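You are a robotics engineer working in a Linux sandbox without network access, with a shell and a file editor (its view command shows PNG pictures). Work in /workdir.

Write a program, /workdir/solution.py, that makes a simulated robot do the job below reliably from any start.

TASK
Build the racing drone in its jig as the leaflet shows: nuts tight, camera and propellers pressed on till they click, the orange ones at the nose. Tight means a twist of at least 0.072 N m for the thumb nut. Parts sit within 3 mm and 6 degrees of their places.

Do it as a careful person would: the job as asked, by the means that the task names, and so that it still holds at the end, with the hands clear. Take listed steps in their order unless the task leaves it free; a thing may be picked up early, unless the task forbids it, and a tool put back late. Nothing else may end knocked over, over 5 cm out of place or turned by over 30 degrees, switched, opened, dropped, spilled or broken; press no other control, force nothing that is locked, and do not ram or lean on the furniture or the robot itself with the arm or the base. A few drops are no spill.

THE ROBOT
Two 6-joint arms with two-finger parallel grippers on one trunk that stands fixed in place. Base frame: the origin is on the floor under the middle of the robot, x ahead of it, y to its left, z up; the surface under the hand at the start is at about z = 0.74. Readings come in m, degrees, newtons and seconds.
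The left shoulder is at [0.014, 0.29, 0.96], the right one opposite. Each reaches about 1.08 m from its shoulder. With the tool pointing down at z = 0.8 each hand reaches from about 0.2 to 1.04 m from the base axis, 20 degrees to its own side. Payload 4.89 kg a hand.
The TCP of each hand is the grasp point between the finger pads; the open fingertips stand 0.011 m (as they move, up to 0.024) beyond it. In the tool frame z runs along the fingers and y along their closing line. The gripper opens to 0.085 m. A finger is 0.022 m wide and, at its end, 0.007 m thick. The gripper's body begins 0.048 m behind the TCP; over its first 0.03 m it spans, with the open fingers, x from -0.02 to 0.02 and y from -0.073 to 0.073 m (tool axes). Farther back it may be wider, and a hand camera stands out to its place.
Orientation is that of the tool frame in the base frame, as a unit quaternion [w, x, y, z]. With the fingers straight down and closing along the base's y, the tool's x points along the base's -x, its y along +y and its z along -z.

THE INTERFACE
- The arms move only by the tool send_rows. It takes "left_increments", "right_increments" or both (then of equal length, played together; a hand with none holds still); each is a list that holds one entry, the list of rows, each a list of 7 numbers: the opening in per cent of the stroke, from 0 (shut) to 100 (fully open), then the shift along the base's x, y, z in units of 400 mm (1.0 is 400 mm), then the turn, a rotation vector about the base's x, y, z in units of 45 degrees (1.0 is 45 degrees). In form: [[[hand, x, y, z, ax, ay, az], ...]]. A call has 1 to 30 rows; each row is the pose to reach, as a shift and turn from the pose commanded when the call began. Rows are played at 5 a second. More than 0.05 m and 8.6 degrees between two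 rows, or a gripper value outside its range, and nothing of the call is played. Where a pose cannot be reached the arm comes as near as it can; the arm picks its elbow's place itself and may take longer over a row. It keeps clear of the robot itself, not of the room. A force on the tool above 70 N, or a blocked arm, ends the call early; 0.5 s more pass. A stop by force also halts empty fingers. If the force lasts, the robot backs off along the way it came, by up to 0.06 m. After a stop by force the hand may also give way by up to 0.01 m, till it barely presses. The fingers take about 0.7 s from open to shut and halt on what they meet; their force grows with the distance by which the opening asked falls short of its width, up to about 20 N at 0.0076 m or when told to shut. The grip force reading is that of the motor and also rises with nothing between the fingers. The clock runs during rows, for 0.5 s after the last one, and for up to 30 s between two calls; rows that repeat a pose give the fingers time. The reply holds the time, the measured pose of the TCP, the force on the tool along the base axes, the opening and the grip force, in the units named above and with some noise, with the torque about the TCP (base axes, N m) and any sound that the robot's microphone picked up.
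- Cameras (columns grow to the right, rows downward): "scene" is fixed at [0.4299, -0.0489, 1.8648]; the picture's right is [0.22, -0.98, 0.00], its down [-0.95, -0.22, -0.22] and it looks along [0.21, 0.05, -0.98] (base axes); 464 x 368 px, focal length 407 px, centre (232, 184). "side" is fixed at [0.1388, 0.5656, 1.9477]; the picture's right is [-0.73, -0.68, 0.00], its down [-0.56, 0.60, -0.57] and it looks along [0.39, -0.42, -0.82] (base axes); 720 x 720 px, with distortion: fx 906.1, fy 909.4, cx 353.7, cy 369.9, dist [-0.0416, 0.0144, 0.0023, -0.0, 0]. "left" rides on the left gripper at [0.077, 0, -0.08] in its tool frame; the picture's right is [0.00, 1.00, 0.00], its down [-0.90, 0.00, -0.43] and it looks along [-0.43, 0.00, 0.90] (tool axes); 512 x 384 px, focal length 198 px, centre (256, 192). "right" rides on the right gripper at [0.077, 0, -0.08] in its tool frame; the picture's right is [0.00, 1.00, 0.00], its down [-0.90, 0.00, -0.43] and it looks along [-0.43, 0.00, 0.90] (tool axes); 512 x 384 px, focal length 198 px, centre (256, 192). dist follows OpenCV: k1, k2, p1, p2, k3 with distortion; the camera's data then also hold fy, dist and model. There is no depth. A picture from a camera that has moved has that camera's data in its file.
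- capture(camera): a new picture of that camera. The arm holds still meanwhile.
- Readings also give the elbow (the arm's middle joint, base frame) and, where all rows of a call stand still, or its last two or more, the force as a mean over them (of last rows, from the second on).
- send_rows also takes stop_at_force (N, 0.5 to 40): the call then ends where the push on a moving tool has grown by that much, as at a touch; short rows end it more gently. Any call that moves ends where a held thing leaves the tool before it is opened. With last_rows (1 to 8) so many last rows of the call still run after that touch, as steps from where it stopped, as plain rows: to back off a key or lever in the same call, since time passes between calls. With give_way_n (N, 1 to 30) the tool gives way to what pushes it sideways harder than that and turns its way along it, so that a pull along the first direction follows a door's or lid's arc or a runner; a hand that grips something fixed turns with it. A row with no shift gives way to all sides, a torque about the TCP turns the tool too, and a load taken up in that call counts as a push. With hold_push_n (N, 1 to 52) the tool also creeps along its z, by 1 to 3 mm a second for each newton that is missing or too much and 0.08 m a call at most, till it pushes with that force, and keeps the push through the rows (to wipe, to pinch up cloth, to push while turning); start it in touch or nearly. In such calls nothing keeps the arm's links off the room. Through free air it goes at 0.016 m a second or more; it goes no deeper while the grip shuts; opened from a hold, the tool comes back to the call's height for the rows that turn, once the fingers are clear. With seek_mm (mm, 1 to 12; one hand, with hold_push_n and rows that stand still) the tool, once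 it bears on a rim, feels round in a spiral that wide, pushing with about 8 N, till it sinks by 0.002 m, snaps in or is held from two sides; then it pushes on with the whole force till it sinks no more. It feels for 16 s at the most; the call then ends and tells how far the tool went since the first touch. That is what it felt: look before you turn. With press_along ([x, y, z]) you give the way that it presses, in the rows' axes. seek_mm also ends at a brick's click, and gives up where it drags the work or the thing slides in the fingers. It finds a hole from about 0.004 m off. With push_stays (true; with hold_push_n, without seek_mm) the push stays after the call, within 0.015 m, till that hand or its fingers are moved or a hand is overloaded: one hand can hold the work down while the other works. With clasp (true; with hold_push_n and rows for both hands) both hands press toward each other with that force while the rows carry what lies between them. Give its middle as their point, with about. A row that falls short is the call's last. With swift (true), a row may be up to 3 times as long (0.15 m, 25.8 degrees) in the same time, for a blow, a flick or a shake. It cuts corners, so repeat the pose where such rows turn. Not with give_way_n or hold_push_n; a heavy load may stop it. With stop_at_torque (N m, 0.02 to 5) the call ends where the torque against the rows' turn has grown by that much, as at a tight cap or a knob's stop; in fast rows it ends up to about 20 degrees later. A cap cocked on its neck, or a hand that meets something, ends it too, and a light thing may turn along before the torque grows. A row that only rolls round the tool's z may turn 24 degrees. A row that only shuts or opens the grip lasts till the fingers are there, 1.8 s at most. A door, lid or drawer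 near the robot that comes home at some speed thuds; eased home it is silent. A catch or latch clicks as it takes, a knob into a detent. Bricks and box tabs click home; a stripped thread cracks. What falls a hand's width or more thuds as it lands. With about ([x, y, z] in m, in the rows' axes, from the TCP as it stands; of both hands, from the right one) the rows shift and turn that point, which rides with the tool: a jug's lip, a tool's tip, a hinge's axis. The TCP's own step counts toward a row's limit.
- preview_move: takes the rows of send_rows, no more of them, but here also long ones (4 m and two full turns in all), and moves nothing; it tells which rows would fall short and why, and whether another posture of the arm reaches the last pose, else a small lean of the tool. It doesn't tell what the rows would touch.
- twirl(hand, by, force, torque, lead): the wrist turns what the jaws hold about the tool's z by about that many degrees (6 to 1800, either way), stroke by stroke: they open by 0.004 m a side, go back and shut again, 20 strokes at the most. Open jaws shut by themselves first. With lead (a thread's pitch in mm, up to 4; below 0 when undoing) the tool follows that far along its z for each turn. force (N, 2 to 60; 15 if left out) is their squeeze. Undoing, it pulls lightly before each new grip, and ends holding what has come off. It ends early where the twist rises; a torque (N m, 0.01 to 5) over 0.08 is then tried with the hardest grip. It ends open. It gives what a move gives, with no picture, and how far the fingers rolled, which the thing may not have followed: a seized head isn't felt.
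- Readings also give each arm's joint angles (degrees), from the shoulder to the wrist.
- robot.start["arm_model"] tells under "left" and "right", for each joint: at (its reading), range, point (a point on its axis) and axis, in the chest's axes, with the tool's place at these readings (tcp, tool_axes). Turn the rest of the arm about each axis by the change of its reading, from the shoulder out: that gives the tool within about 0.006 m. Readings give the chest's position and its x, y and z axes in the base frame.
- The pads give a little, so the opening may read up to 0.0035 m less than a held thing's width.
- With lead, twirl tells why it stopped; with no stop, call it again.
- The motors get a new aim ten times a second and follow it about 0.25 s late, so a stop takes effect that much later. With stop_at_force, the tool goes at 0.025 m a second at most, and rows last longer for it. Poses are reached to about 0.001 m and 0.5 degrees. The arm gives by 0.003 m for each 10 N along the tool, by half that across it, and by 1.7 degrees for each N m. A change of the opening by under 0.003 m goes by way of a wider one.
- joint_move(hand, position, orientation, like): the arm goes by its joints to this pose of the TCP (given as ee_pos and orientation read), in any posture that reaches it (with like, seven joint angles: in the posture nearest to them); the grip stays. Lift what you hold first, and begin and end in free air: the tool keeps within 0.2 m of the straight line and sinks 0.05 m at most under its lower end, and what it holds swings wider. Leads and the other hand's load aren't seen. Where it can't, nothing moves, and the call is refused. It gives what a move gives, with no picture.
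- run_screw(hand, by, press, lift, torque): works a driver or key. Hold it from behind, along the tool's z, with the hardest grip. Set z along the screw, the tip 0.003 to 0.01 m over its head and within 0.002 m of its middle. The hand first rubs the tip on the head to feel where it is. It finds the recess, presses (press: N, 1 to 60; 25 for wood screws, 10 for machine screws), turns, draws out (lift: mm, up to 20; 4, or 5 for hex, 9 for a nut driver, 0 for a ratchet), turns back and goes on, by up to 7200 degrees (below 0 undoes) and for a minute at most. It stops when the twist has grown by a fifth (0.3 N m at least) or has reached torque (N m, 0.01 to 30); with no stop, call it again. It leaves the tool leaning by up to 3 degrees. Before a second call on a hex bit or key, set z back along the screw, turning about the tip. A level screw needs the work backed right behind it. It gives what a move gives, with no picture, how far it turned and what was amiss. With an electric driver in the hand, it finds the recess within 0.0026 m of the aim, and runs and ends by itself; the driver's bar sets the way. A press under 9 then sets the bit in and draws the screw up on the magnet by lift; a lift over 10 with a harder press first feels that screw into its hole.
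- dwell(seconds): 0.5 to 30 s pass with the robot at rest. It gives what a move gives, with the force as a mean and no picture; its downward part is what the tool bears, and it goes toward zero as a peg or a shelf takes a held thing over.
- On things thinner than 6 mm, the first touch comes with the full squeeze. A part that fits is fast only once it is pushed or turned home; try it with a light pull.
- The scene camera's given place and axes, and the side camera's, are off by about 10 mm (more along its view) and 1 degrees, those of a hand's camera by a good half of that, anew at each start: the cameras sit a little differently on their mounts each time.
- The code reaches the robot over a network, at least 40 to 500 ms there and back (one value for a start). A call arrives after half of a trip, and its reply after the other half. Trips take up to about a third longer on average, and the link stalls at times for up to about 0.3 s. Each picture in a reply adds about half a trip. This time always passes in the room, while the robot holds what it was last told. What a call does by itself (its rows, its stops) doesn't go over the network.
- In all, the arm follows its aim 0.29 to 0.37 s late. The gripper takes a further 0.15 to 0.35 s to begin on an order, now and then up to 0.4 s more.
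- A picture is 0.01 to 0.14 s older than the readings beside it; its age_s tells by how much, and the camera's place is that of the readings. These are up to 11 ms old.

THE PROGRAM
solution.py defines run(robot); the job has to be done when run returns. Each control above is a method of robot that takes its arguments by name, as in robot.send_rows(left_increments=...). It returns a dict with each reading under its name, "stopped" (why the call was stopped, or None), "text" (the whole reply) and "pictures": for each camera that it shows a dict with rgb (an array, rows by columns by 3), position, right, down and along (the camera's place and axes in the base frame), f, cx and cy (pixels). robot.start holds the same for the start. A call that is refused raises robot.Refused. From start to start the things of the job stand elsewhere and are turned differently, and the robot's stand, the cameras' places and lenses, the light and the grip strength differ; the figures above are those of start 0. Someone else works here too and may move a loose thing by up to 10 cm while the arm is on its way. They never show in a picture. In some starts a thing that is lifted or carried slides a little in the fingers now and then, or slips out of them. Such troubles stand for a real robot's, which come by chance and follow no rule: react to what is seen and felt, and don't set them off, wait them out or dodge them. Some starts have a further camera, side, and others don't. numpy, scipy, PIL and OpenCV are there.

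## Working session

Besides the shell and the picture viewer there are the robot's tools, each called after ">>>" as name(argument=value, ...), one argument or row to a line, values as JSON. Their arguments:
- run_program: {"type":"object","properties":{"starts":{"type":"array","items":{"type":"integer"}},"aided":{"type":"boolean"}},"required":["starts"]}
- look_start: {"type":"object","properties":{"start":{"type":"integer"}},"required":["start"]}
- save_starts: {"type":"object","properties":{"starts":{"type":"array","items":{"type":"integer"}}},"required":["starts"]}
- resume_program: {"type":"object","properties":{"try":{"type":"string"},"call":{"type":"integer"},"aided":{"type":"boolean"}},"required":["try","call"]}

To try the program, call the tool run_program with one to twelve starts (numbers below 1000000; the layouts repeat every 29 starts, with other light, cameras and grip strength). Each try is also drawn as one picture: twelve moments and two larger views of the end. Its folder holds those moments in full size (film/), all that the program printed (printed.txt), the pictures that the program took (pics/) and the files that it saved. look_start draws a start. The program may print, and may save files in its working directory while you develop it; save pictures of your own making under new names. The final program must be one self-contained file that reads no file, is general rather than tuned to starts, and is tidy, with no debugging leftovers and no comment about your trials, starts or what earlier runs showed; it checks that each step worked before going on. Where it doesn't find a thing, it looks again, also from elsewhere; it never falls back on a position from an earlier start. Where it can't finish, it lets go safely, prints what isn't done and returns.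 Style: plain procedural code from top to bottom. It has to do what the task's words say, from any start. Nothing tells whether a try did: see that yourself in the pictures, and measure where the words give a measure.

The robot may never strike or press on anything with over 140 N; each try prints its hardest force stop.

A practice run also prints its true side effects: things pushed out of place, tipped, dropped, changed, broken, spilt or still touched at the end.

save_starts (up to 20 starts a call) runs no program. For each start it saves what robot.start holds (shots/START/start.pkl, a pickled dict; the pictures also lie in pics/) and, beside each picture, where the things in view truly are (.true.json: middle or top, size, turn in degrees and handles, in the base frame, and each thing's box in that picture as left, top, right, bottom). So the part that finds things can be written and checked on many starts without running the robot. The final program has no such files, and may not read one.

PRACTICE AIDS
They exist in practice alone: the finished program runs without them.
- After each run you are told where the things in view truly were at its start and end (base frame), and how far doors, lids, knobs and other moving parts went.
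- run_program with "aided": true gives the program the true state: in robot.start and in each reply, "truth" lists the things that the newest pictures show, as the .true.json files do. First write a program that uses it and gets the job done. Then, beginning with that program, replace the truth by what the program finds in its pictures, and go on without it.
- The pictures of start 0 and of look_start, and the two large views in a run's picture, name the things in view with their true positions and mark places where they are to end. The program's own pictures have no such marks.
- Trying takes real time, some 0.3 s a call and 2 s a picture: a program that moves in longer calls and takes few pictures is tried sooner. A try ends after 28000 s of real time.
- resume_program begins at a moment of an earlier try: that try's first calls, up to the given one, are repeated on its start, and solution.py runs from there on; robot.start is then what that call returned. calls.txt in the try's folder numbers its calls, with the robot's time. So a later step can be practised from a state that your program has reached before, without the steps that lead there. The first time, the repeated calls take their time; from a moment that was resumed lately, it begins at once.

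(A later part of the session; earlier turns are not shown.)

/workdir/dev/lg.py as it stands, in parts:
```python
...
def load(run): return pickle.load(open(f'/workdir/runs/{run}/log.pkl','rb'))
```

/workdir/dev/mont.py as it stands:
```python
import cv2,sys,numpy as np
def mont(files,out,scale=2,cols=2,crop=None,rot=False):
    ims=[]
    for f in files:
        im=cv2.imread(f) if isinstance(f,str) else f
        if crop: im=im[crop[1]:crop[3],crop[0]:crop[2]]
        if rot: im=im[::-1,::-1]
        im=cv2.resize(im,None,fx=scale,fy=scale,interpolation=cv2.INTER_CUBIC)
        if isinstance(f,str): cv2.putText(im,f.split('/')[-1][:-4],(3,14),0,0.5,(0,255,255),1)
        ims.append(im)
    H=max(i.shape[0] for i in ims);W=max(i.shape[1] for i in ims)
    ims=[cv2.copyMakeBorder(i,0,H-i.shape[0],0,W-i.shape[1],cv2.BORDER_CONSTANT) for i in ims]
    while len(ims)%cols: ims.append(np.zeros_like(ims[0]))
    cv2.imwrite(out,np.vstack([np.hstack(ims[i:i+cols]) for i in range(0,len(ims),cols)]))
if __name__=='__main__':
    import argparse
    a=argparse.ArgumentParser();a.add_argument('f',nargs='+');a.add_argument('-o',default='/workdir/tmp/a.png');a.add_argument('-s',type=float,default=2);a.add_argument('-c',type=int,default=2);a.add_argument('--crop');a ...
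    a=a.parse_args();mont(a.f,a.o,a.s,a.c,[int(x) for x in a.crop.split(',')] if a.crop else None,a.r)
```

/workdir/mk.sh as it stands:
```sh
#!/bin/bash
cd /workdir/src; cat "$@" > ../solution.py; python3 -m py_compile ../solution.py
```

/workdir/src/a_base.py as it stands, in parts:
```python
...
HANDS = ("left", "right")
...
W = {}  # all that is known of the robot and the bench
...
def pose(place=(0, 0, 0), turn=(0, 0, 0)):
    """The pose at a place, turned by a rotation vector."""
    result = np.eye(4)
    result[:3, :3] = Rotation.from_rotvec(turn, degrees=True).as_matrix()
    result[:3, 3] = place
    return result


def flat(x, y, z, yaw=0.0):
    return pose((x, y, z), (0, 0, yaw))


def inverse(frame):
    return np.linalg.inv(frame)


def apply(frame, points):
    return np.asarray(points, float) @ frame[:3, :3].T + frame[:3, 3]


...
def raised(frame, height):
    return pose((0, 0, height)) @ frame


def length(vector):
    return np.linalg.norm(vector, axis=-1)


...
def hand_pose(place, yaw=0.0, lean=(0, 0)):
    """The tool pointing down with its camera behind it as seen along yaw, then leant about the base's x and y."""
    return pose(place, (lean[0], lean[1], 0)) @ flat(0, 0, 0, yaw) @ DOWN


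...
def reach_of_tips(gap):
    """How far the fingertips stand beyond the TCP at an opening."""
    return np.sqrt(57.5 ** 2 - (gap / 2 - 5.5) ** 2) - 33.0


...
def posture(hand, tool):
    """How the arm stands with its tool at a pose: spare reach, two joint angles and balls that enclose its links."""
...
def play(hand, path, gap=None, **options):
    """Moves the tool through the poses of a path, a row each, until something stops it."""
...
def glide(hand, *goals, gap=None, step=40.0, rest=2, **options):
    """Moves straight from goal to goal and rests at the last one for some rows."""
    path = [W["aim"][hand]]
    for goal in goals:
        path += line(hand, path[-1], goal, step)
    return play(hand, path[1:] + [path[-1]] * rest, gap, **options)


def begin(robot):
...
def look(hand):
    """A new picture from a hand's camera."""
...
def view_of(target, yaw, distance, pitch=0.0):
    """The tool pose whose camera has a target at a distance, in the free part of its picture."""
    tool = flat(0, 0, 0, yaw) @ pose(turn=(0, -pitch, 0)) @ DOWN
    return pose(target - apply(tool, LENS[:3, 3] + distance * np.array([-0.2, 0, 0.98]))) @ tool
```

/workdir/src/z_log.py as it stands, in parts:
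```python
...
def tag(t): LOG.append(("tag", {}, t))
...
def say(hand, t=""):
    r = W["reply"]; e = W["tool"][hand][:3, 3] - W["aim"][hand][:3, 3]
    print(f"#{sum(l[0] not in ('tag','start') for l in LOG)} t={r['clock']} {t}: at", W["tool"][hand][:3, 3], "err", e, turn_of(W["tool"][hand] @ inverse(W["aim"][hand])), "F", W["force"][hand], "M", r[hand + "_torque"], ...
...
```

```bash
cd /workdir; cat runs/007_start0/out.txt | cut -c1-170
```

```text
start [700. 100. 900.] [699.5  99.7 900.4] [-0.5 -0.3  0.4] [ 0.14 -0.08  0.02] [15.9, 35.4, 0.0, 79.3, 114.9, 90.2, 45.9]
zero [700. 100. 900.] [699.5  99.7 900.4] [-0.5 -0.3  0.4] [ 0.14 -0.08  0.02] [15.9, 35.4, 0.0, 79.3, 114.8, 90.2, 45.9]
zero [700. 100. 900.] [699.5  99.7 900.4] [-0.5 -0.3  0.4] [ 0.14 -0.08  0.02] [15.9, 35.4, 0.0, 79.3, 114.8, 90.2, 45.9]
zero [700. 100. 900.] [699.5  99.7 900.4] [-0.5 -0.3  0.4] [ 0.14 -0.08  0.02] [15.9, 35.4, 0.0, 79.3, 114.8, 90.2, 45.9]
zero [700. 100. 900.] [699.5  99.7 900.4] [-0.5 -0.3  0.4] [ 0.14 -0.08  0.02] [15.9, 35.4, 0.0, 79.3, 114.8, 90.2, 45.9]
zero [700. 100. 900.] [699.5  99.7 900.4] [-0.5 -0.3  0.4] [ 0.14 -0.08  0.02] [15.9, 35.4, 0.0, 79.3, 114.8, 90.2, 45.9]
zero [700. 100. 900.] [699.5  99.7 900.4] [-0.5 -0.3  0.4] [ 0.14 -0.08  0.02] [15.9, 35.4, 0.0, 79.3, 114.8, 90.2, 45.9]
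(0.2, 0, 0) [700.2 100.  900. ] [699.5  99.7 900.4] [-0.7 -0.3  0.4] [ 0.14 -0.08  0.02] [15.9, 35.4, 0.0, 79.3, 114.8, 90.2, 45.9]
(0.2, 0, 0) [700.4 100.  900. ] [699.5  99.7 900.4] [-0.9 -0.3  0.4] [ 0.14 -0.08  0.02] [15.9, 35.4, 0.0, 79.3, 114.8, 90.2, 45.9]
(0.2, 0, 0) [700.6 100.  900. ] [700.5 100.1 900.2] [-0.1  0.1  0.2] [ 0.14 -0.08  0.02] [15.8, 35.5, 0.0, 79.2, 114.8, 90.2, 45.8]
(0.2, 0, 0) [700.8 100.  900. ] [700.4 100.  900.2] [-0.4  0.   0.2] [ 0.14 -0.08  0.02] [15.8, 35.5, 0.0, 79.2, 114.8, 90.2, 45.8]
(0.2, 0, 0) [701. 100. 900.] [700.4 100.  900.2] [-0.6  0.   0.2] [ 0.14 -0.08  0.02] [15.8, 35.5, 0.0, 79.2, 114.8, 90.2, 45.8]
(0.2, 0, 0) [701.2 100.  900. ] [700.4 100.  900.2] [-0.8  0.   0.2] [ 0.14 -0.08  0.02] [15.8, 35.5, 0.0, 79.2, 114.8, 90.2, 45.8]
(0.2, 0, 0) [701.4 100.  900. ] [701.3 100.2 900.2] [-0.1  0.2  0.2] [ 0.14 -0.08  0.02] [15.8, 35.6, 0.0, 79.0, 114.7, 90.2, 45.8]
(0.2, 0, 0) [701.6 100.  900. ] [701.3 100.2 900.3] [-0.3  0.2  0.3] [ 0.14 -0.08  0.02] [15.8, 35.6, 0.0, 79.0, 114.7, 90.2, 45.8]
(0.2, 0, 0) [701.8 100.  900. ] [701.3 100.2 900.3] [-0.5  0.2  0.3] [ 0.14 -0.08  0.02] [15.8, 35.6, 0.0, 79.0, 114.7, 90.2, 45.8]
(0.2, 0, 0) [702. 100. 900.] [701.3 100.2 900.3] [-0.7  0.2  0.3] [ 0.14 -0.08  0.02] [15.8, 35.6, 0.0, 79.0, 114.7, 90.2, 45.8]
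(0.2, 0, 0) [702.2 100.  900. ] [702.5 100.6 900.5] [0.3 0.6 0.5] [ 0.14 -0.08  0.02] [15.7, 35.7, 0.0, 78.8, 114.6, 90.2, 45.8]
(0.2, 0, 0) [702.4 100.  900. ] [702.5 100.6 900.6] [0.1 0.6 0.6] [ 0.14 -0.08  0.02] [15.8, 35.7, 0.0, 78.8, 114.6, 90.2, 45.8]
(0, 0.2, 0) [702.4 100.2 900. ] [702.5 100.6 900.6] [0.1 0.4 0.6] [ 0.14 -0.08  0.02] [15.8, 35.7, 0.0, 78.8, 114.6, 90.2, 45.8]
(0, 0.2, 0) [702.4 100.4 900. ] [702.5 100.6 900.6] [0.1 0.2 0.6] [ 0.14 -0.08  0.02] [15.8, 35.7, 0.0, 78.8, 114.6, 90.2, 45.8]
(0, 0.2, 0) [702.4 100.6 900. ] [702.5 100.6 900.6] [ 0.1 -0.   0.6] [ 0.14 -0.08  0.02] [15.8, 35.7, 0.0, 78.8, 114.6, 90.2, 45.8]
(0, 0.2, 0) [702.4 100.8 900. ] [702.5 100.6 900.6] [ 0.1 -0.2  0.6] [ 0.14 -0.08  0.02] [15.8, 35.7, 0.0, 78.8, 114.6, 90.2, 45.8]
(0, 0.2, 0) [702.4 101.  900. ] [702.5 100.6 900.6] [ 0.1 -0.4  0.6] [ 0.14 -0.08  0.02] [15.8, 35.7, 0.0, 78.8, 114.6, 90.2, 45.8]
(0, 0.2, 0) [702.4 101.2 900. ] [702.5 100.6 900.6] [ 0.1 -0.6  0.6] [ 0.14 -0.08  0.02] [15.8, 35.7, 0.0, 78.8, 114.6, 90.2, 45.8]
(0, 0.2, 0) [702.4 101.4 900. ] [702.3 101.5 900.4] [-0.1  0.1  0.4] [ 0.14 -0.08  0.02] [15.7, 35.6, 0.0, 79.0, 114.7, 90.2, 45.7]
(0, 0.2, 0) [702.4 101.6 900. ] [702.3 101.5 900.4] [-0.1 -0.1  0.4] [ 0.14 -0.08  0.02] [15.7, 35.6, 0.0, 79.0, 114.7, 90.2, 45.7]
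(0, 0.2, 0) [702.4 101.8 900. ] [702.3 101.4 900.4] [-0.1 -0.4  0.4] [ 0.14 -0.08  0.02] [15.7, 35.6, 0.0, 79.0, 114.7, 90.2, 45.7]
(0, 0.2, 0) [702.4 102.  900. ] [702.3 101.5 900.4] [-0.1 -0.5  0.4] [ 0.14 -0.08  0.02] [15.7, 35.6, 0.0, 79.0, 114.7, 90.2, 45.7]
(0, 0.2, 0) [702.4 102.2 900. ] [702.3 101.4 900.4] [-0.1 -0.8  0.4] [ 0.14 -0.08  0.02] [15.7, 35.6, 0.0, 79.0, 114.7, 90.2, 45.7]
(0, 0.2, 0) [702.4 102.4 900. ] [702.3 101.5 900.4] [-0.1 -0.9  0.4] [ 0.14 -0.08  0.02] [15.7, 35.6, 0.0, 79.0, 114.7, 90.2, 45.7]
(0, 0, -0.2) [702.4 102.4 899.8] [702.3 101.4 900.4] [-0.1 -1.   0.6] [ 0.14 -0.08  0.02] [15.7, 35.6, 0.0, 79.0, 114.7, 90.2, 45.7]
(0, 0, -0.2) [702.4 102.4 899.6] [702.8 102.4 899.8] [ 0.4 -0.   0.2] [ 0.14 -0.08  0.02] [15.6, 35.7, 0.0, 79.0, 114.8, 90.2, 45.6]
(0, 0, -0.2) [702.4 102.4 899.4] [702.8 102.4 899.8] [ 0.4 -0.   0.4] [ 0.14 -0.08  0.02] [15.6, 35.7, 0.0, 79.0, 114.8, 90.2, 45.6]
(0, 0, -0.2) [702.4 102.4 899.2] [702.8 102.3 899.8] [ 0.4 -0.1  0.6] [ 0.14 -0.08  0.02] [15.6, 35.7, 0.0, 79.0, 114.8, 90.2, 45.6]
(0, 0, -0.2) [702.4 102.4 899. ] [702.8 102.3 899.8] [ 0.4 -0.1  0.8] [ 0.14 -0.08  0.02] [15.6, 35.7, 0.0, 79.0, 114.8, 90.2, 45.6]
(0, 0, -0.2) [702.4 102.4 898.8] [702.6 102.3 899. ] [ 0.2 -0.1  0.2] [ 0.14 -0.08  0.02] [15.6, 35.7, 0.0, 79.1, 114.9, 90.2, 45.6]
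(0, 0, -0.2) [702.4 102.4 898.6] [702.7 102.3 899. ] [ 0.3 -0.1  0.4] [ 0.14 -0.08  0.02] [15.6, 35.7, 0.0, 79.1, 114.9, 90.2, 45.6]
(0, 0, -0.2) [702.4 102.4 898.4] [702.7 102.3 899. ] [ 0.3 -0.1  0.6] [ 0.14 -0.08  0.02] [15.6, 35.7, 0.0, 79.1, 114.9, 90.2, 45.6]
(0, 0, -0.2) [702.4 102.4 898.2] [702.7 102.3 899. ] [ 0.3 -0.1  0.8] [ 0.14 -0.08  0.02] [15.6, 35.7, 0.0, 79.1, 114.9, 90.2, 45.6]
(0, 0, -0.2) [702.4 102.4 898. ] [702.7 102.3 899. ] [ 0.3 -0.1  1. ] [ 0.14 -0.08  0.02] [15.6, 35.7, 0.0, 79.1, 114.9, 90.2, 45.6]
(0, 0, -0.2) [702.4 102.4 897.8] [702.7 102.3 899. ] [ 0.3 -0.1  1.2] [ 0.14 -0.08  0.02] [15.6, 35.7, 0.0, 79.1, 114.9, 90.2, 45.6]
(0, 0, -0.2) [702.4 102.4 897.6] [702.3 102.2 897.8] [-0.1 -0.2  0.2] [ 0.14 -0.08  0.02] [15.6, 35.8, 0.0, 79.1, 115.0, 90.2, 45.6]
updown [702.4 102.4 897.6] [702.3 102.2 898.1] [-0.1 -0.2  0.5] [ 0.14 -0.08  0.02] [15.6, 35.8, 0.0, 79.1, 115.0, 90.2, 45.6]
updown [702.4 102.4 897.6] [702.4 102.2 898.2] [-0.  -0.2  0.6] [ 0.14 -0.08  0.02] [15.6, 35.8, 0.0, 79.1, 114.9, 90.2, 45.6]
updown [702.4 102.4 897.6] [702.5 102.2 897.8] [ 0.1 -0.2  0.2] [ 0.14 -0.08  0.02] [15.6, 35.8, 0.0, 79.1, 115.0, 90.2, 45.6]
updown [702.4 102.4 897.6] [702.6 102.2 897.5] [ 0.2 -0.2 -0.1] [ 0.14 -0.08  0.02] [15.6, 35.8, 0.0, 79.1, 115.0, 90.2, 45.6]
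updown [702.4 102.4 897.6] [702.  102.2 897.8] [-0.4 -0.2  0.2] [ 0.14 -0.08  0.02] [15.6, 35.7, 0.0, 79.2, 115.0, 90.2, 45.7]
updown [702.4 102.4 897.6] [702.1 102.3 897.6] [-0.3 -0.1  0. ] [ 0.14 -0.08  0.02] [15.6, 35.7, 0.0, 79.2, 115.1, 90.2, 45.6]
updown [702.4 102.4 897.6] [702.1 102.3 897.8] [-0.3 -0.1  0.2] [ 0.14 -0.08  0.02] [15.6, 35.7, 0.0, 79.2, 115.0, 90.2, 45.6]
updown [702.4 102.4 897.6] [702.1 102.2 897.1] [-0.3 -0.2 -0.5] [ 0.14 -0.08  0.02] [15.6, 35.8, 0.0, 79.2, 115.1, 90.2, 45.6]
down30 [702.4 102.4 867.6] [702.3 102.1 866.2] [-0.1 -0.3 -1.4] [ 0.14 -0.08  0.02] [15.6, 37.7, 0.0, 81.0, 118.7, 90.2, 45.7]
up30 [702.4 102.4 897.6] [702.4 102.1 896.9] [-0.  -0.3 -0.7] [ 0.14 -0.08  0.02] [15.6, 35.8, 0.0, 79.2, 115.1, 90.2, 45.6]
down30 [702.4 102.4 867.6] [702.3 103.1 866.3] [-0.1  0.7 -1.3] [ 0.14 -0.08  0.02] [15.6, 37.7, 0.0, 81.0, 118.8, 90.2, 45.6]
up30 [702.4 102.4 897.6] [702.  102.9 897. ] [-0.4  0.5 -0.6] [ 0.14 -0.08  0.02] [15.6, 35.7, 0.0, 79.4, 115.2, 90.2, 45.6]
down30 [702.4 102.4 867.6] [701.8 102.7 867.1] [-0.6  0.3 -0.5] [ 0.14 -0.08  0.02] [15.6, 37.6, 0.0, 81.1, 118.7, 90.2, 45.6]
up30 [702.4 102.4 897.6] [700.9 102.6 897.5] [-1.5  0.2 -0.1] [ 0.14 -0.08  0.02] [15.6, 35.6, 0.0, 79.5, 115.2, 90.2, 45.6]
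down30 [702.4 102.4 867.6] [702.1 102.3 867. ] [-0.3 -0.1 -0.6] [ 0.14 -0.08  0.02] [15.6, 37.6, 0.0, 81.0, 118.7, 90.2, 45.6]
up30 [702.4 102.4 897.6] [702.4 102.4 897.2] [-0.  -0.  -0.4] [ 0.14 -0.08  0.02] [15.6, 35.8, 0.0, 79.2, 115.1, 90.2, 45.6]
down30 [702.4 102.4 867.6] [702.3 102.3 867.1] [-0.1 -0.1 -0.5] [ 0.14 -0.08  0.02] [15.6, 37.6, 0.0, 80.9, 118.6, 90.2, 45.6]
up30 [702.4 102.4 897.6] [702.1 102.4 897.3] [-0.3 -0.  -0.3] [ 0.14 -0.08  0.02] [15.6, 35.8, 0.0, 79.2, 115.1, 90.2, 45.6]
down30 [702.4 102.4 867.6] [702.5 102.4 867.1] [ 0.1 -0.  -0.5] [ 0.14 -0.08  0.02] [15.6, 37.6, 0.0, 80.9, 118.6, 90.2, 45.6]
up30 [702.4 102.4 897.6] [702.3 102.3 897.6] [-0.1 -0.1  0. ] [ 0.14 -0.08  0.02] [15.6, 35.8, 0.0, 79.2, 115.1, 90.2, 45.6]
slowdown30 [702.4 102.4 867.6] [702.4 102.3 867.6] [-0.  -0.1  0. ] [ 0.14 -0.08  0.02] [15.6, 37.6, 0.0, 80.9, 118.6, 90.2, 45.6]
up30 [702.4 102.4 897.6] [702.2 102.6 897.5] [-0.2  0.2 -0.1] [ 0.14 -0.08  0.02] [15.6, 35.8, 0.0, 79.2, 115.1, 90.2, 45.6]
slowdown30 [702.4 102.4 867.6] [702.4 102.5 868.1] [-0.   0.1  0.5] [ 0.14 -0.08  0.02] [15.6, 37.6, 0.0, 80.9, 118.6, 90.2, 45.6]
up30 [702.4 102.4 897.6] [702.2 102.6 897.7] [-0.2  0.2  0.1] [ 0.14 -0.08  0.02] [15.6, 35.7, 0.0, 79.2, 115.1, 90.2, 45.6]
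slowdown30 [702.4 102.4 867.6] [702.4 102.7 867.3] [-0.   0.3 -0.3] [ 0.14 -0.08  0.02] [15.6, 37.6, 0.0, 80.9, 118.6, 90.2, 45.6]
up30 [702.4 102.4 897.6] [702.4 102.4 897.6] [-0. -0.  0.] [ 0.14 -0.08  0.02] [15.6, 35.8, 0.0, 79.2, 115.0, 90.2, 45.6]
turn(0, 0, 0.2) [702.4 102.4 897.6] [702.4 102.4 897.6] [-0. -0.  0.] [ 0.14 -0.08 -0.18] [15.6, 35.8, 0.0, 79.2, 115.0, 90.2, 45.6]
turn(0, 0, 0.2) [702.4 102.4 897.6] [702.4 102.4 897.5] [-0.  -0.  -0.1] [ 0.17 -0.19  0.09] [15.6, 35.8, 0.0, 79.2, 115.0, 90.2, 46.1]
turn(0, 0, 0.2) [702.4 102.4 897.6] [702.4 102.4 897.5] [-0.  -0.  -0.1] [ 0.17 -0.19 -0.11] [15.6, 35.8, 0.0, 79.2, 115.0, 90.2, 46.1]
turn(0, 0, 0.2) [702.4 102.4 897.6] [702.4 102.4 897.6] [-0. -0.  0.] [ 0.17 -0.19 -0.31] [15.6, 35.8, 0.0, 79.2, 115.0, 90.2, 46.1]
turn(0, 0, 0.2) [702.4 102.4 897.6] [702.4 102.4 897.6] [-0. -0.  0.] [ 0.14 -0.08 -0.04] [15.6, 35.8, 0.0, 79.2, 115.0, 90.2, 46.6]
turn(0, 0, 0.2) [702.4 102.4 897.6] [702.4 102.4 897.6] [-0. -0.  0.] [ 0.14 -0.08 -0.24] [15.6, 35.8, 0.0, 79.2, 115.0, 90.2, 46.6]
turn(0, 0, 0.2) [702.4 102.4 897.6] [702.4 102.4 897.6] [-0. -0.  0.] [ 0.17 -0.19  0.07] [15.6, 35.8, 0.0, 79.2, 115.0, 90.2, 47.1]
turn(0, 0, 0.2) [702.4 102.4 897.6] [702.4 102.4 897.6] [-0. -0.  0.] [ 0.17 -0.19 -0.13] [15.6, 35.8, 0.0, 79.2, 115.0, 90.2, 47.1]
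turn(0, 0, 0.2) [702.4 102.4 897.6] [702.4 102.4 897.6] [-0. -0.  0.] [ 0.17 -0.19 -0.33] [15.6, 35.8, 0.0, 79.2, 115.0, 90.2, 47.1]
turn(0, 0, 0.2) [702.4 102.4 897.6] [702.4 102.4 897.6] [-0. -0.  0.] [ 0.14 -0.08  0.05] [15.6, 35.8, 0.0, 79.2, 115.0, 90.2, 47.6]
turn(0.2, 0, 0) [702.4 102.4 897.6] [702.4 102.4 897.6] [-0. -0.  0.] [-0.06 -0.08  0.05] [15.6, 35.8, 0.0, 79.2, 115.0, 90.2, 47.6]
turn(0.2, 0, 0) [702.4 102.4 897.6] [702.4 102.4 897.6] [-0. -0.  0.] [-0.26 -0.08  0.05] [15.6, 35.8, 0.0, 79.2, 115.0, 90.2, 47.6]
turn(0.2, 0, 0) [702.4 102.4 897.6] [702.4 102.3 897.5] [-0.  -0.1 -0.1] [ 0.12 -0.03  0.05] [15.8, 35.9, 0.0, 78.8, 114.6, 90.7, 47.8]
turn(0.2, 0, 0) [702.4 102.4 897.6] [702.4 102.3 897.6] [-0.  -0.1  0. ] [-0.08 -0.03  0.05] [15.8, 35.9, 0.0, 78.8, 114.6, 90.7, 47.8]
turn(0.2, 0, 0) [702.4 102.4 897.6] [702.4 102.3 897.6] [-0.  -0.1  0. ] [-0.28 -0.03  0.05] [15.8, 35.9, 0.0, 78.8, 114.6, 90.7, 47.8]
turn(0.2, 0, 0) [702.4 102.4 897.6] [702.4 102.2 897.5] [-0.  -0.2 -0.1] [0.07 0.13 0.05] [15.9, 36.1, 0.0, 78.5, 114.2, 91.1, 47.9]
turn(0.2, 0, 0) [702.4 102.4 897.6] [702.4 102.2 897.6] [-0.  -0.2  0. ] [-0.2  -0.02  0.05] [15.9, 36.1, 0.0, 78.5, 114.2, 91.1, 47.9]
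turn(0.2, 0, 0) [702.4 102.4 897.6] [702.4 102.1 897.6] [-0.  -0.3  0. ] [0.01 0.22 0.05] [16.1, 36.2, 0.0, 78.2, 113.8, 91.5, 48.1]
turn(0.2, 0, 0) [702.4 102.4 897.6] [702.5 102.1 897.6] [ 0.1 -0.3  0. ] [-0.19  0.22  0.05] [16.1, 36.2, 0.0, 78.2, 113.8, 91.5, 48.1]
turn(0.2, 0, 0) [702.4 102.4 897.6] [702.5 102.1 897.6] [ 0.1 -0.3  0. ] [-0.39  0.22  0.05] [16.1, 36.2, 0.0, 78.2, 113.8, 91.5, 48.1]
guard [702.9 102.9 897.6] [703.1 103.3 897.7] [0.2 0.4 0.1] [-0.39  0.22  0.05] [16.0, 36.3, 0.0, 78.2, 113.8, 91.5, 48.0]
guard [703.4 103.4 897.6] [703.1 103.2 897.7] [-0.3 -0.2  0.1] [-0.39  0.22  0.05] [16.0, 36.3, 0.0, 78.2, 113.8, 91.5, 48.0]
guard [703.9 103.9 897.6] [704.1 103.6 897.9] [ 0.2 -0.3  0.3] [-0.39  0.22  0.05] [15.9, 36.4, 0.0, 78.0, 113.7, 91.5, 48.0]
guard [704.4 104.4 897.6] [704.8 104.5 897.7] [0.4 0.1 0.1] [-0.39  0.22  0.05] [15.9, 36.4, 0.0, 78.0, 113.7, 91.5, 47.9]
guard [704.9 104.9 897.6] [704.8 104.4 897.8] [-0.1 -0.5  0.2] [-0.39  0.22  0.05] [15.9, 36.4, 0.0, 78.0, 113.7, 91.6, 47.9]
guard [705.4 105.4 897.6] [705.5 105.6 897.7] [0.1 0.2 0.1] [-0.39  0.22  0.05] [15.8, 36.4, 0.0, 77.9, 113.7, 91.5, 47.8]
guard [705.9 105.9 897.6] [706.4 105.7 897.5] [ 0.5 -0.2 -0.1] [-0.39  0.22  0.05] [15.7, 36.5, 0.0, 77.8, 113.6, 91.6, 47.7]
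guard [706.4 106.4 897.6] [706.2 106.7 897.5] [-0.2  0.3 -0.1] [-0.39  0.22  0.05] [15.6, 36.4, 0.0, 77.9, 113.7, 91.6, 47.7]
guard [706.9 106.9 897.6] [707.1 107.1 897.7] [0.2 0.2 0.1] [-0.39  0.22  0.05] [15.6, 36.5, 0.0, 77.7, 113.6, 91.6, 47.6]
guard [707.4 107.4 897.6] [707.1 107.1 897.8] [-0.3 -0.3  0.2] [-0.39  0.22  0.05] [15.6, 36.5, 0.0, 77.7, 113.6, 91.6, 47.6]
guard [707.9 107.9 897.6] [707.7 108.3 897.8] [-0.2  0.4  0.2] [-0.39  0.22  0.05] [15.5, 36.5, 0.0, 77.7, 113.6, 91.6, 47.5]
guard [708.4 108.4 897.6] [708.8 108.3 897.6] [ 0.4 -0.1  0. ] [-0.39  0.22  0.05] [15.5, 36.6, 0.0, 77.5, 113.5, 91.6, 47.5]
```

```bash
cd /workdir; python3 - <<'EOF'
import sys,json,pickle,glob; sys.path.insert(0,'dev'); sys.path.insert(0,'src')
from a_base import *
np.set_printoptions(suppress=True,linewidth=200,precision=1)
P,par=pickle.load(open('tmp/cal5.pkl','rb')); print({k:round(v,3) for k,v in par.items()})
for s in range(29):
    st=pickle.load(open(f'shots/{s}/start.pkl','rb'))
    class R: start=st
    begin(R)
    T={}
    for f in glob.glob(f'shots/{s}/pics/*.true.json'):
        d=json.load(open(f)); d=d if isinstance(d,list) else d.get('things',d)
        for t in d: T[(t['name'],tuple(t['centre']))]=t
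    out=[]
    for t in T.values():
        c=np.array(t['centre'])*1000; c[2]=768
        sp=max(posture(h,hand_pose(c))['spare'] for h in HANDS)
        if sp<15: out.append(f"{t['name'][:9]}{c[:2]} yaw{t['yaw']} sp{sp:.0f}")
    print(s,W['root']['left'],len(T),out)
EOF
```

```text
{'x': np.float64(766.848), 'y': np.float64(-30.053), 'z': np.float64(740.157), 'yaw': np.float64(-0.071), 'a': np.float64(107.694), 'b': np.float64(41.721), 'bz': np.float64(25.458), 'sx': np.float64(-50.797), 's': np.float64(12.608), 'sz': np.float64(31.631), 'L0': np.float64(0.021), 'L1': np.float64(-3.513), 'L2': np.float64(9.685), 'L3': np.float64(-0.594), 'L4': np.float64(-0.637), 'L5': np.float64(0.068), 'R0': np.float64(0.096), 'R1': np.float64(5.373), 'R2': np.float64(2.088), 'R3': np.float64(-0.172), 'R4': np.float64(-0.145), 'R5': np.float64(-0.023)}
0 [ 59.9 419.9 959.9] 16 ['motor arm[931.  11.] yaw73.0 sp-37', 'standoff[916. -85.] yaw137.0 sp6', 'thumb nut[ 971. -272.] yaw157.0 sp2']
1 [ 59.9 419.9 960. ] 16 ['flight co[968. 226.] yaw-79.0 sp-3', 'standoff[899. -65.] yaw118.0 sp14']
2 [ 59.9 419.9 960.1] 16 []
3 [ 60.  420.  960.1] 16 []
4 [ 60.1 420.1 960.1] 16 []
5 [ 60.1 420.  960. ] 16 []
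6 [ 60.  420.  960.2] 16 []
7 [ 59.9 419.8 959.9] 16 []
8 [ 60. 420. 960.] 16 []
9 [ 60. 420. 960.] 16 []
10 [ 60. 420. 960.] 16 []
11 [ 60.  420.1 959.9] 16 []
12 [ 59.8 420.  959.8] 16 []
13 [ 60.  419.9 960.1] 16 []
14 [ 60.1 420.  959.9] 16 []
15 [ 60.1 420.1 960.1] 16 []
16 [ 60. 420. 960.] 16 []
17 [ 59.8 419.9 959.9] 16 []
18 [ 60. 420. 960.] 16 []
19 [ 60.  420.  960.1] 16 ['motor arm[1010.  299.] yaw173.0 sp-33']
20 [ 60. 420. 960.] 16 []
21 [ 59.7 419.8 959.9] 16 []
22 [ 60.  419.9 960. ] 16 []
23 [ 60.1 420.  960.1] 16 []
24 [ 60.1 420.1 960. ] 16 []
25 [ 60.  420.1 959.9] 16 []
26 [ 59.8 419.9 959.9] 16 []
27 [ 60.  420.1 959.9] 16 ['motor arm[1064.  275.] yaw86.0 sp-90', 'motor arm[913.  92.] yaw100.0 sp11', 'standoff[920. -70.] yaw-36.0 sp-3', 'standoff[ 945. -169.] yaw-54.0 sp5']
28 [ 59.9 420.  960.2] 16 []
```

```bash
cd /workdir; cat > src/x3.py <<'EOF'
JIG=flat(766.85,-30.05,740,-0.07)
def settle(hand, goal, tolerance=0.3):
    bias=np.zeros(3)
    for attempt in range(5):
        aim=pose(-bias)@goal
        play(hand,[raised(aim@flat(0,0,0,1.3),3),aim,aim,aim])
        error=W["tool"][hand][:3,3]-goal[:3,3]
        if length(error[:2])<tolerance: break
        bias+=0.7*error
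    say(hand,f"settle{attempt}")
def pick(h,place,yaw,width,opening,clear=1.2):
    T=hand_pose((place[0],place[1],740+clear+reach_of_tips(width)),yaw)
    glide(h,raised(W["aim"][h],max(0,880-W["aim"][h][2,3])),raised(T,880-T[2,3]),raised(T,12),gap=opening)
    glide(h,T,step=4); settle(h,T); tag("pregrip"); look(h)
    play(h,[W["aim"][h]]*6,gap=0); say(h,"gripped"); G=W["tool"][h]; tag("gripped"); look(h)
    glide(h,raised(W["aim"][h],880-T[2,3])); say(h,"lifted"); tag("lifted"); look(h)
    return G
def put(h,T,hover,opening):
    glide(h,raised(T,880-T[2,3]),raised(T,hover)); settle(h,raised(T,hover)); tag("hover"); look(h); look("right")
    for k in range(4):
        glide(h,raised(W["aim"][h],T[2,3]-3-W["aim"][h][2,3]),step=2,rest=0,stop_at_force=3); say(h,"down"); print("above seat",W["tool"][h][2,3]-T[2,3],"side",W["tool"][h][:2,3]-T[:2,3])
        if W["tool"][h][2,3]-T[2,3]<1.5: break
    tag("down"); look(h); look("right")
    play(h,[W["aim"][h]]*4,gap=opening); say(h,"open")
    glide(h,raised(W["aim"][h],880-T[2,3])); say(h,"up"); tag("done"); look(h); look("right")
def run(robot):
    begin(robot); h="left"
    glide("right",view_of(apply(JIG,(0,0,40)),90,230,35)); say("right","observer")
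    for (x,y,yaw),corner in (((512,198,-40),-45),((541,53,119),135),((830,197,-99),-135)):
        part=flat(x,y,740,yaw)@flat(-77.5,0,0)
        G=pick(h,apply(part,(83,0,0)),yaw,16,36)
        hold=inverse(part)@G; hold[1,3]=0
        put(h,JIG@flat(0,0,24.4,corner)@hold,52,30)
EOF
./mk.sh a_base.py x3.py z_log.py; python3 - <<'EOF'
import sys; sys.path.insert(0,'/workdir/src')
from a_base import *
print(view_of(np.array([767,-30,780]),90,230,35))
EOF
```

```text
[[-1.81888292e-16 -1.00000000e+00  1.27359553e-16  7.67000000e+02]
 [-8.19152044e-01  2.22044605e-16  5.73576436e-01 -8.80043005e+01]
 [-5.73576436e-01  0.00000000e+00 -8.19152044e-01  9.16885577e+02]
 [ 0.00000000e+00  0.00000000e+00  0.00000000e+00  1.00000000e+00]]
```

```bash
cd /workdir; sed -i 's/; look("right")//g; /observer/d' src/x3.py; ./mk.sh a_base.py x3.py z_log.py
```

```text
(no output)
```

>>> run_program(
  starts=[0],
  aided=true,
)

```text
start 0: the program ran to its end; ended at 116 s after 67 calls; force stops 0; side effects: none; picture: runs/008_start0/film.png
truly, at the start (base frame, m): motor arm middle [0.512, 0.198, 0.757], turned -40.0 degrees; motor arm middle [0.931, 0.011, 0.757], turned 73.0 degrees; motor arm middle [0.541, 0.053, 0.757], turned 119.0 degrees; motor arm middle [0.83, 0.197, 0.757], turned -99.0 degrees; speed controller middle [0.595, 0.331, 0.744], turned -158.0 degrees; flight controller middle [0.749, 0.29, 0.744], turned -82.0 degrees; standoff middle [0.755, -0.493, 0.755], turned 158.0 degrees; standoff middle [0.916, -0.085, 0.755], turned 137.0 degrees; standoff middle [0.759, -0.407, 0.755], turned -163.0 degrees; standoff middle [0.631, -0.269, 0.755], turned 124.0 degrees; top plate middle [0.642, -0.458, 0.745], turned 137.0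 degrees; push-on propeller middle [0.599, -0.194, 0.748], turned -166.0 degrees; push-on propeller middle [0.788, -0.232, 0.748], turned -87.0 degrees; push-on propeller middle [0.728, -0.237, 0.748], turned -102.0 degrees; push-on propeller middle [0.834, -0.252, 0.748], turned -88.0 degrees; thumb nut middle [0.971, -0.272, 0.745], turned 157.0 degrees
truly, at the end (base frame, m): motor arm middle [0.823, -0.084, 0.782], turned -44.0 degrees; motor arm middle [0.931, 0.011, 0.757], turned 73.0 degrees; motor arm middle [0.712, 0.025, 0.782], turned 135.0 degrees; motor arm middle [0.713, -0.085, 0.782], turned -135.0 degrees; speed controller middle [0.595, 0.331, 0.744], turned -158.0 degrees; flight controller middle [0.749, 0.29, 0.744], turned -82.0 degrees; standoff middle [0.755, -0.493, 0.755], turned 158.0 degrees; standoff middle [0.916, -0.085, 0.755], turned 137.0 degrees; standoff middle [0.759, -0.407, 0.755], turned -163.0 degrees; standoff middle [0.631, -0.269, 0.755], turned 124.0 degrees; top plate middle [0.642, -0.458, 0.745], turned 137.0 degrees; push-on propeller middle [0.599, -0.194, 0.748], turned -166.0 degrees; push-on propeller middle [0.788, -0.232, 0.748], turned -87.0 degrees; push-on propeller middle [0.728, -0.237, 0.748], turned -102.0 degrees; push-on propeller middle [0.834, -0.252, 0.748], turned -88.0 degrees; thumb nut middle [0.971, -0.272, 0.745], turned 157.0 degrees
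real 164 cpu 2 #66 t=115.2 up: at [708.4 -88.4 881.6] err [-1.  0.  1.] [ 0.11  0.04 -0.  ] F [-0.2  0.5  0.5] M [0.02, 0.0, -0.01] gap 29.9 0.1
```

```bash
cd /workdir; cat runs/008_start0/out.txt | cut -c1-250; python3 dev/mont.py $(ls runs/008_start0/pics/*left.png | sed -n '2,7p') -s 1.3 -c 3 -o tmp/a.png
```

```text
#4 t=9.0 settle1: at [516.2 194.5 765.6] err [0.19 0.13 0.41] [-0.22  0.08  0.01] F [ 1.  -0.5  0.5] M [-0.02, -0.04, -0.01] gap 36.5 0.0
#6 t=11.6 gripped: at [516.2 194.5 765.6] err [0.19 0.13 0.41] [-0.22  0.08  0.01] F [ 0.3  0.  -0.5] M [0.0, 0.01, -0.04] gap 15.8 19.4
#8 t=13.6 lifted: at [516.8 193.7 879.8] err [ 0.79 -0.67  0.26] [-0.22  0.08  0.01] F [-0.6  0.9 -1. ] M [-0.03, 0.03, 0.05] gap 15.8 19.9
#15 t=25.1 settle4: at [824.7 -88.8 842.1] err [-3.32  0.59  0.8 ] [-0.09 -0.22 -0.48] F [1.4 0.6 0.4] M [0.02, 0.0, 0.0] gap 15.8 20.4 left hand out of reach, approached as far as the arm can: row 1 (row 1: joint 3 at its end (1 is at the shoulder);
#18 t=31.9 down: at [825.1 -88.5 795.7] err [0. 0. 0.] [0. 0. 0.] F [-0.2  0.6  0.2] M [-0.01, 0.02, -0.02] gap 0.3 14.6 stopped in row 4 (left hand): the held thing left the tool; the commanded pose is now the measured one
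above seat 5.7000000000000455 side [-0.34  0.29]
#19 t=33.3 down: at [825.  -88.5 794.8] err [0. 0. 0.] [0. 0. 0.] F [-0.9 -0.2  1.1] M [0.04, 0.0, 0.0] gap 0.3 14.7 stopped in row 4 (left hand): the force on the tool changed by as much as was asked; the commanded pose now lies on the row's line, a
above seat 4.800000000000068 side [-0.44  0.29]
#20 t=34.5 down: at [824.9 -88.5 794.8] err [0. 0. 0.] [ 0. -0.  0.] F [-0.3  0.2  0.2] M [0.01, -0.02, -0.04] gap 0.3 10.4 stopped in row 3 (left hand): the force on the tool changed by as much as was asked; the commanded pose now lies on the row's 
above seat 4.800000000000068 side [-0.54  0.29]
#21 t=35.9 down: at [824.8 -88.4 794.8] err [0. 0. 0.] [ 0. -0.  0.] F [-0.6 -0.5  1.2] M [-0.01, -0.02, -0.02] gap 0.3 9.9 stopped in row 3 (left hand): the force on the tool changed by as much as was asked; the commanded pose now lies on the row's 
above seat 4.800000000000068 side [-0.64  0.39]
#23 t=38.1 open: at [824.8 -88.4 794.9] err [0.  0.  0.1] [ 0. -0.  0.] F [ 0.3  0.5 -0.1] M [0.0, -0.02, 0.01] gap 30.2 0.1
#24 t=39.6 up: at [823.2 -87.4 864.7] err [0. 0. 0.] [ 0. -0. -0.] F [ 0.  -0.1  0.1] M [0.04, -0.03, 0.0] gap 30.2 0.0 left hand out of reach, approached as far as the arm can: row 3 (row 3: joint 3 at its end (1 is at the shoulder); short by 0.02 m
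#33 t=56.9 settle4: at [538.8  57.2 765.5] err [ 0.58 -0.57 -0.83] [-0.06 -0.1  -0.18] F [-0.4  0.2  0.1] M [0.02, 0.03, 0.04] gap 36.2 0.1
#35 t=59.5 gripped: at [538.7  57.2 765.6] err [ 0.48 -0.57 -0.73] [-0.    0.   -0.18] F [ 0.2 -0.2  0.7] M [-0.02, 0.02, -0.01] gap 16.1 20.1
#37 t=61.5 lifted: at [539.1  57.5 879.6] err [ 0.88 -0.27 -1.09] [-0.06 -0.1  -0.18] F [ 0.6  0.1 -0.9] M [-0.04, -0.01, 0.0] gap 16.1 19.9
#41 t=67.3 settle1: at [708.7  28.3 841.8] err [ 0.08 -0.19 -0.69] [-0.04 -0.11  0.22] F [-0.4 -0.2 -0.9] M [-0.02, -0.03, -0.02] gap 16.1 20.3
#44 t=74.8 down: at [709.3  28.1 790.8] err [0. 0. 0.] [ 0. -0.  0.] F [-0.1 -0.1  0.4] M [0.01, 0.01, 0.03] gap 16.1 20.0 stopped in row 6 (left hand): the force on the tool changed by as much as was asked; the commanded pose now lies on the row's l
above seat 0.8000000000000682 side [ 0.57 -0.11]
#46 t=77.0 open: at [709.3  28.1 790.8] err [0. 0. 0.] [ 0. -0.  0.] F [ 0.4 -0.1  0.2] M [0.01, 0.0, -0.02] gap 30.0 0.0
#47 t=78.8 up: at [709.4  28.2 881.3] err [0.1 0.1 0.5] [-0. -0.  0.] F [0.4 0.6 0.4] M [0.02, 0.03, 0.0] gap 30.0 0.1
#52 t=92.1 settle0: at [829.3 191.8 764.9] err [ 0.16  0.23 -0.75] [-0.25 -0.06 -0.41] F [ 0.5 -0.4 -0.1] M [0.01, -0.05, 0.02] gap 36.0 0.0
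#54 t=95.1 gripped: at [829.3 191.9 765. ] err [ 0.16  0.33 -0.65] [-0.25 -0.06  0.08] F [ 0.2 -1.2  0.1] M [-0.02, 0.0, 0.0] gap 16.0 20.3
#56 t=97.1 lifted: at [828.1 191.6 879.7] err [-1.04  0.03 -0.3 ] [-0.25 -0.06  0.08] F [ 0.   0.6 -1.2] M [0.01, 0.05, 0.01] gap 16.0 19.9
#60 t=103.5 settle1: at [708.5 -88.6 841.9] err [-0.78  0.11  0.22] [0.   0.18 0.02] F [ 0.3  0.5 -0.3] M [-0.01, -0.02, 0.01] gap 16.0 19.8
#63 t=111.1 down: at [709.4 -88.4 790. ] err [0. 0. 0.] [ 0. -0.  0.] F [-0.5 -0.6 -0.9] M [-0.01, -0.02, 0.02] gap 16.0 19.8 stopped in row 6 (left hand): the force on the tool changed by as much as was asked; the commanded pose now lies on the row'
above seat 0.6000000000000227 side [1.06 0.02]
#65 t=113.4 open: at [709.4 -88.4 790. ] err [0. 0. 0.] [ 0.11  0.04 -0.  ] F [-0.5  0.3 -0.1] M [0.04, -0.02, 0.0] gap 29.9 0.0
#66 t=115.2 up: at [708.4 -88.4 881.6] err [-1.  0.  1.] [ 0.11  0.04 -0.  ] F [-0.2  0.5  0.5] M [0.02, 0.0, -0.01] gap 29.9 0.1
```

View /workdir/tmp/a.png

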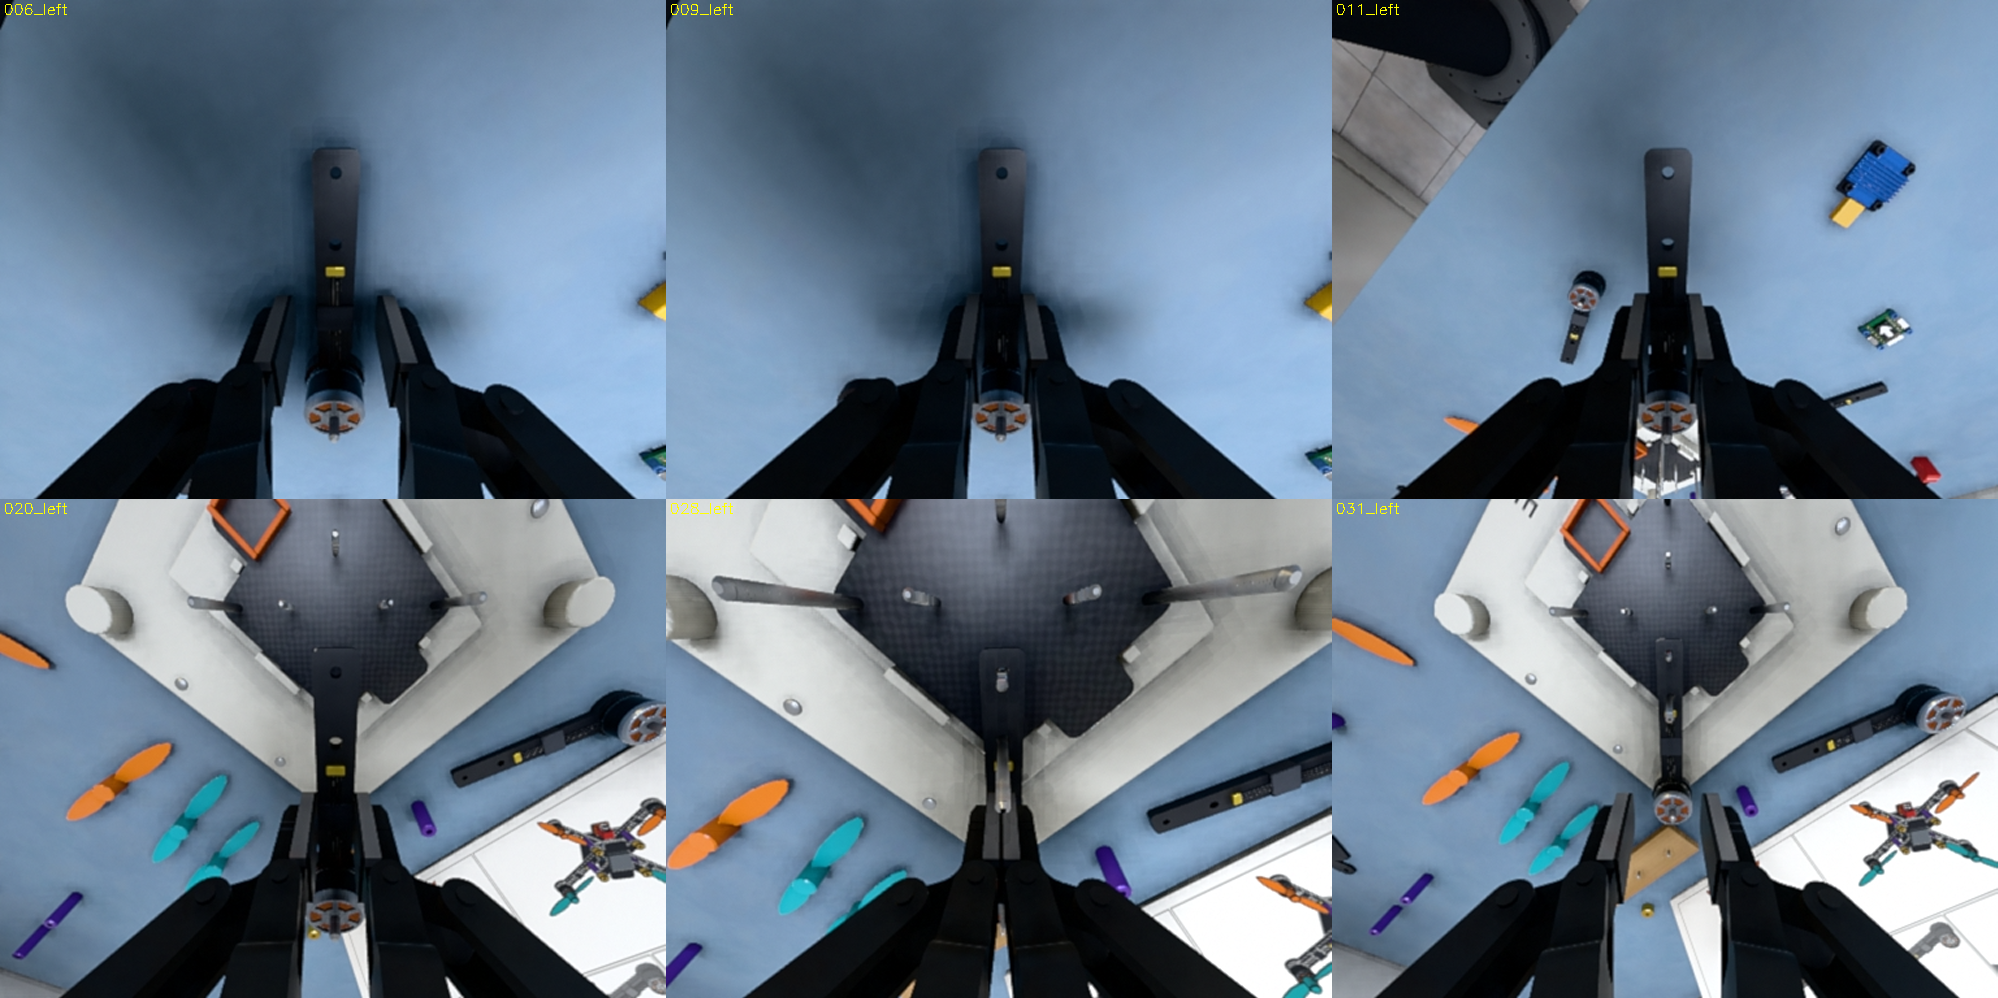

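```bash
cd /workdir; tail -3 runs/008_start0/calls.txt | cut -c1-200; cat > src/x_common.py <<'EOF'
JIG=flat(766.85,-30.05,740,-0.07)
def settle(hand, goal, tolerance=0.35):
    bias=np.zeros(3)
    for attempt in range(4):
        aim=pose(-bias)@goal
        play(hand,[raised(aim@flat(0,0,0,1.3),3),aim,aim,aim])
        error=W["tool"][hand][:3,3]-goal[:3,3]
        if length(error[:2])<tolerance: break
        bias+=0.7*error
    say(hand,f"settle{attempt}")
def pick(h,place,yaw,width,opening,clear=1.2,lean=(0,0),top=860):
    T=hand_pose((place[0],place[1],740+clear),yaw,lean)@pose((0,0,-reach_of_tips(width)))
    glide(h,raised(W["aim"][h],max(0,top-W["aim"][h][2,3])),raised(T,top-T[2,3]),raised(T,25),gap=opening)
    glide(h,T,step=4,stop_at_force=5); settle(h,T); tag("pregrip"); look(h)
    play(h,[W["aim"][h]]*6,gap=0); say(h,"gripped"); G=W["tool"][h]
    glide(h,raised(W["aim"][h],top-T[2,3])); say(h,"lifted"); tag("lifted"); look(h)
    return G
def put(h,T,hover,opening,top=860,press=0):
    glide(h,raised(T,top-T[2,3]),raised(T,hover)); settle(h,raised(T,hover)); tag("hover"); look(h)
    for k in range(3):
        glide(h,raised(W["aim"][h],T[2,3]-3-W["aim"][h][2,3]),step=2,rest=0,stop_at_force=3); say(h,"down"); print("above seat",W["tool"][h][2,3]-T[2,3],"side",W["tool"][h][:2,3]-T[:2,3])
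        if W["tool"][h][2,3]-T[2,3]<1.5: break
    for k in range(press):
        play(h,[raised(W["aim"][h],-1.5)]*3); say(h,"press"); print("above seat",W["tool"][h][2,3]-T[2,3])
        if W["force"][h][2]>32: break
    if press: play(h,[W["tool"][h]]*3)
    tag("down"); look(h)
    play(h,[W["aim"][h]]*4,gap=opening); say(h,"open")
    glide(h,raised(W["aim"][h],top-T[2,3])); say(h,"up"); tag("done"); look(h)
EOF
cat > src/x4.py <<'EOF'
def run(robot):
    begin(robot); h="left"
    part=flat(931,11,740,73)@flat(-77.5,0,0)
    G=pick(h,apply(part,(83,0,0)),73,16,30,clear=2.5,lean=(-15*np.sin(np.radians(25)),-15*np.cos(np.radians(25))),top=830)
    glide(h,hand_pose((800,180,850),73)); look(h)
    T=hand_pose((780,180,740+1.2+reach_of_tips(16)),73)
    put(h,T,15,30)
    part=flat(595,331,740,-158+90)@flat(-10,0,0)
    G=pick(h,apply(part,(0,0,0)),-68,42,60); hold=inverse(part)@G; hold[1,3]=0
    W["esc"]=hold
    glide(h,hand_pose((600,330,740+1.2+reach_of_tips(42)),-68),step=10); play(h,[W["aim"][h]]*4,gap=60); glide(h,raised(W["aim"][h],120))
    for yaw,pitch in ((0,20),(40,20),(-40,20)):
        glide(h,view_of(np.array([1030,240,750]),yaw,150,pitch)); say(h,"camera"); tag("camera"); look(h)
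    for y,z in ((60,860),(-20,860),(60,930),(-20,930)):
        glide(h,view_of(np.array([1000+(z-740)*0.6,y,z]),0,170,50)); say(h,"leaflet"); tag("leaflet"); look(h)
    glide(h,hand_pose((700,200,900),0))
EOF
./mk.sh a_base.py x_common.py x4.py z_log.py
```

```text
65 113.4 s send_rows
66 115.2 s send_rows
67 115.4 s capture
```

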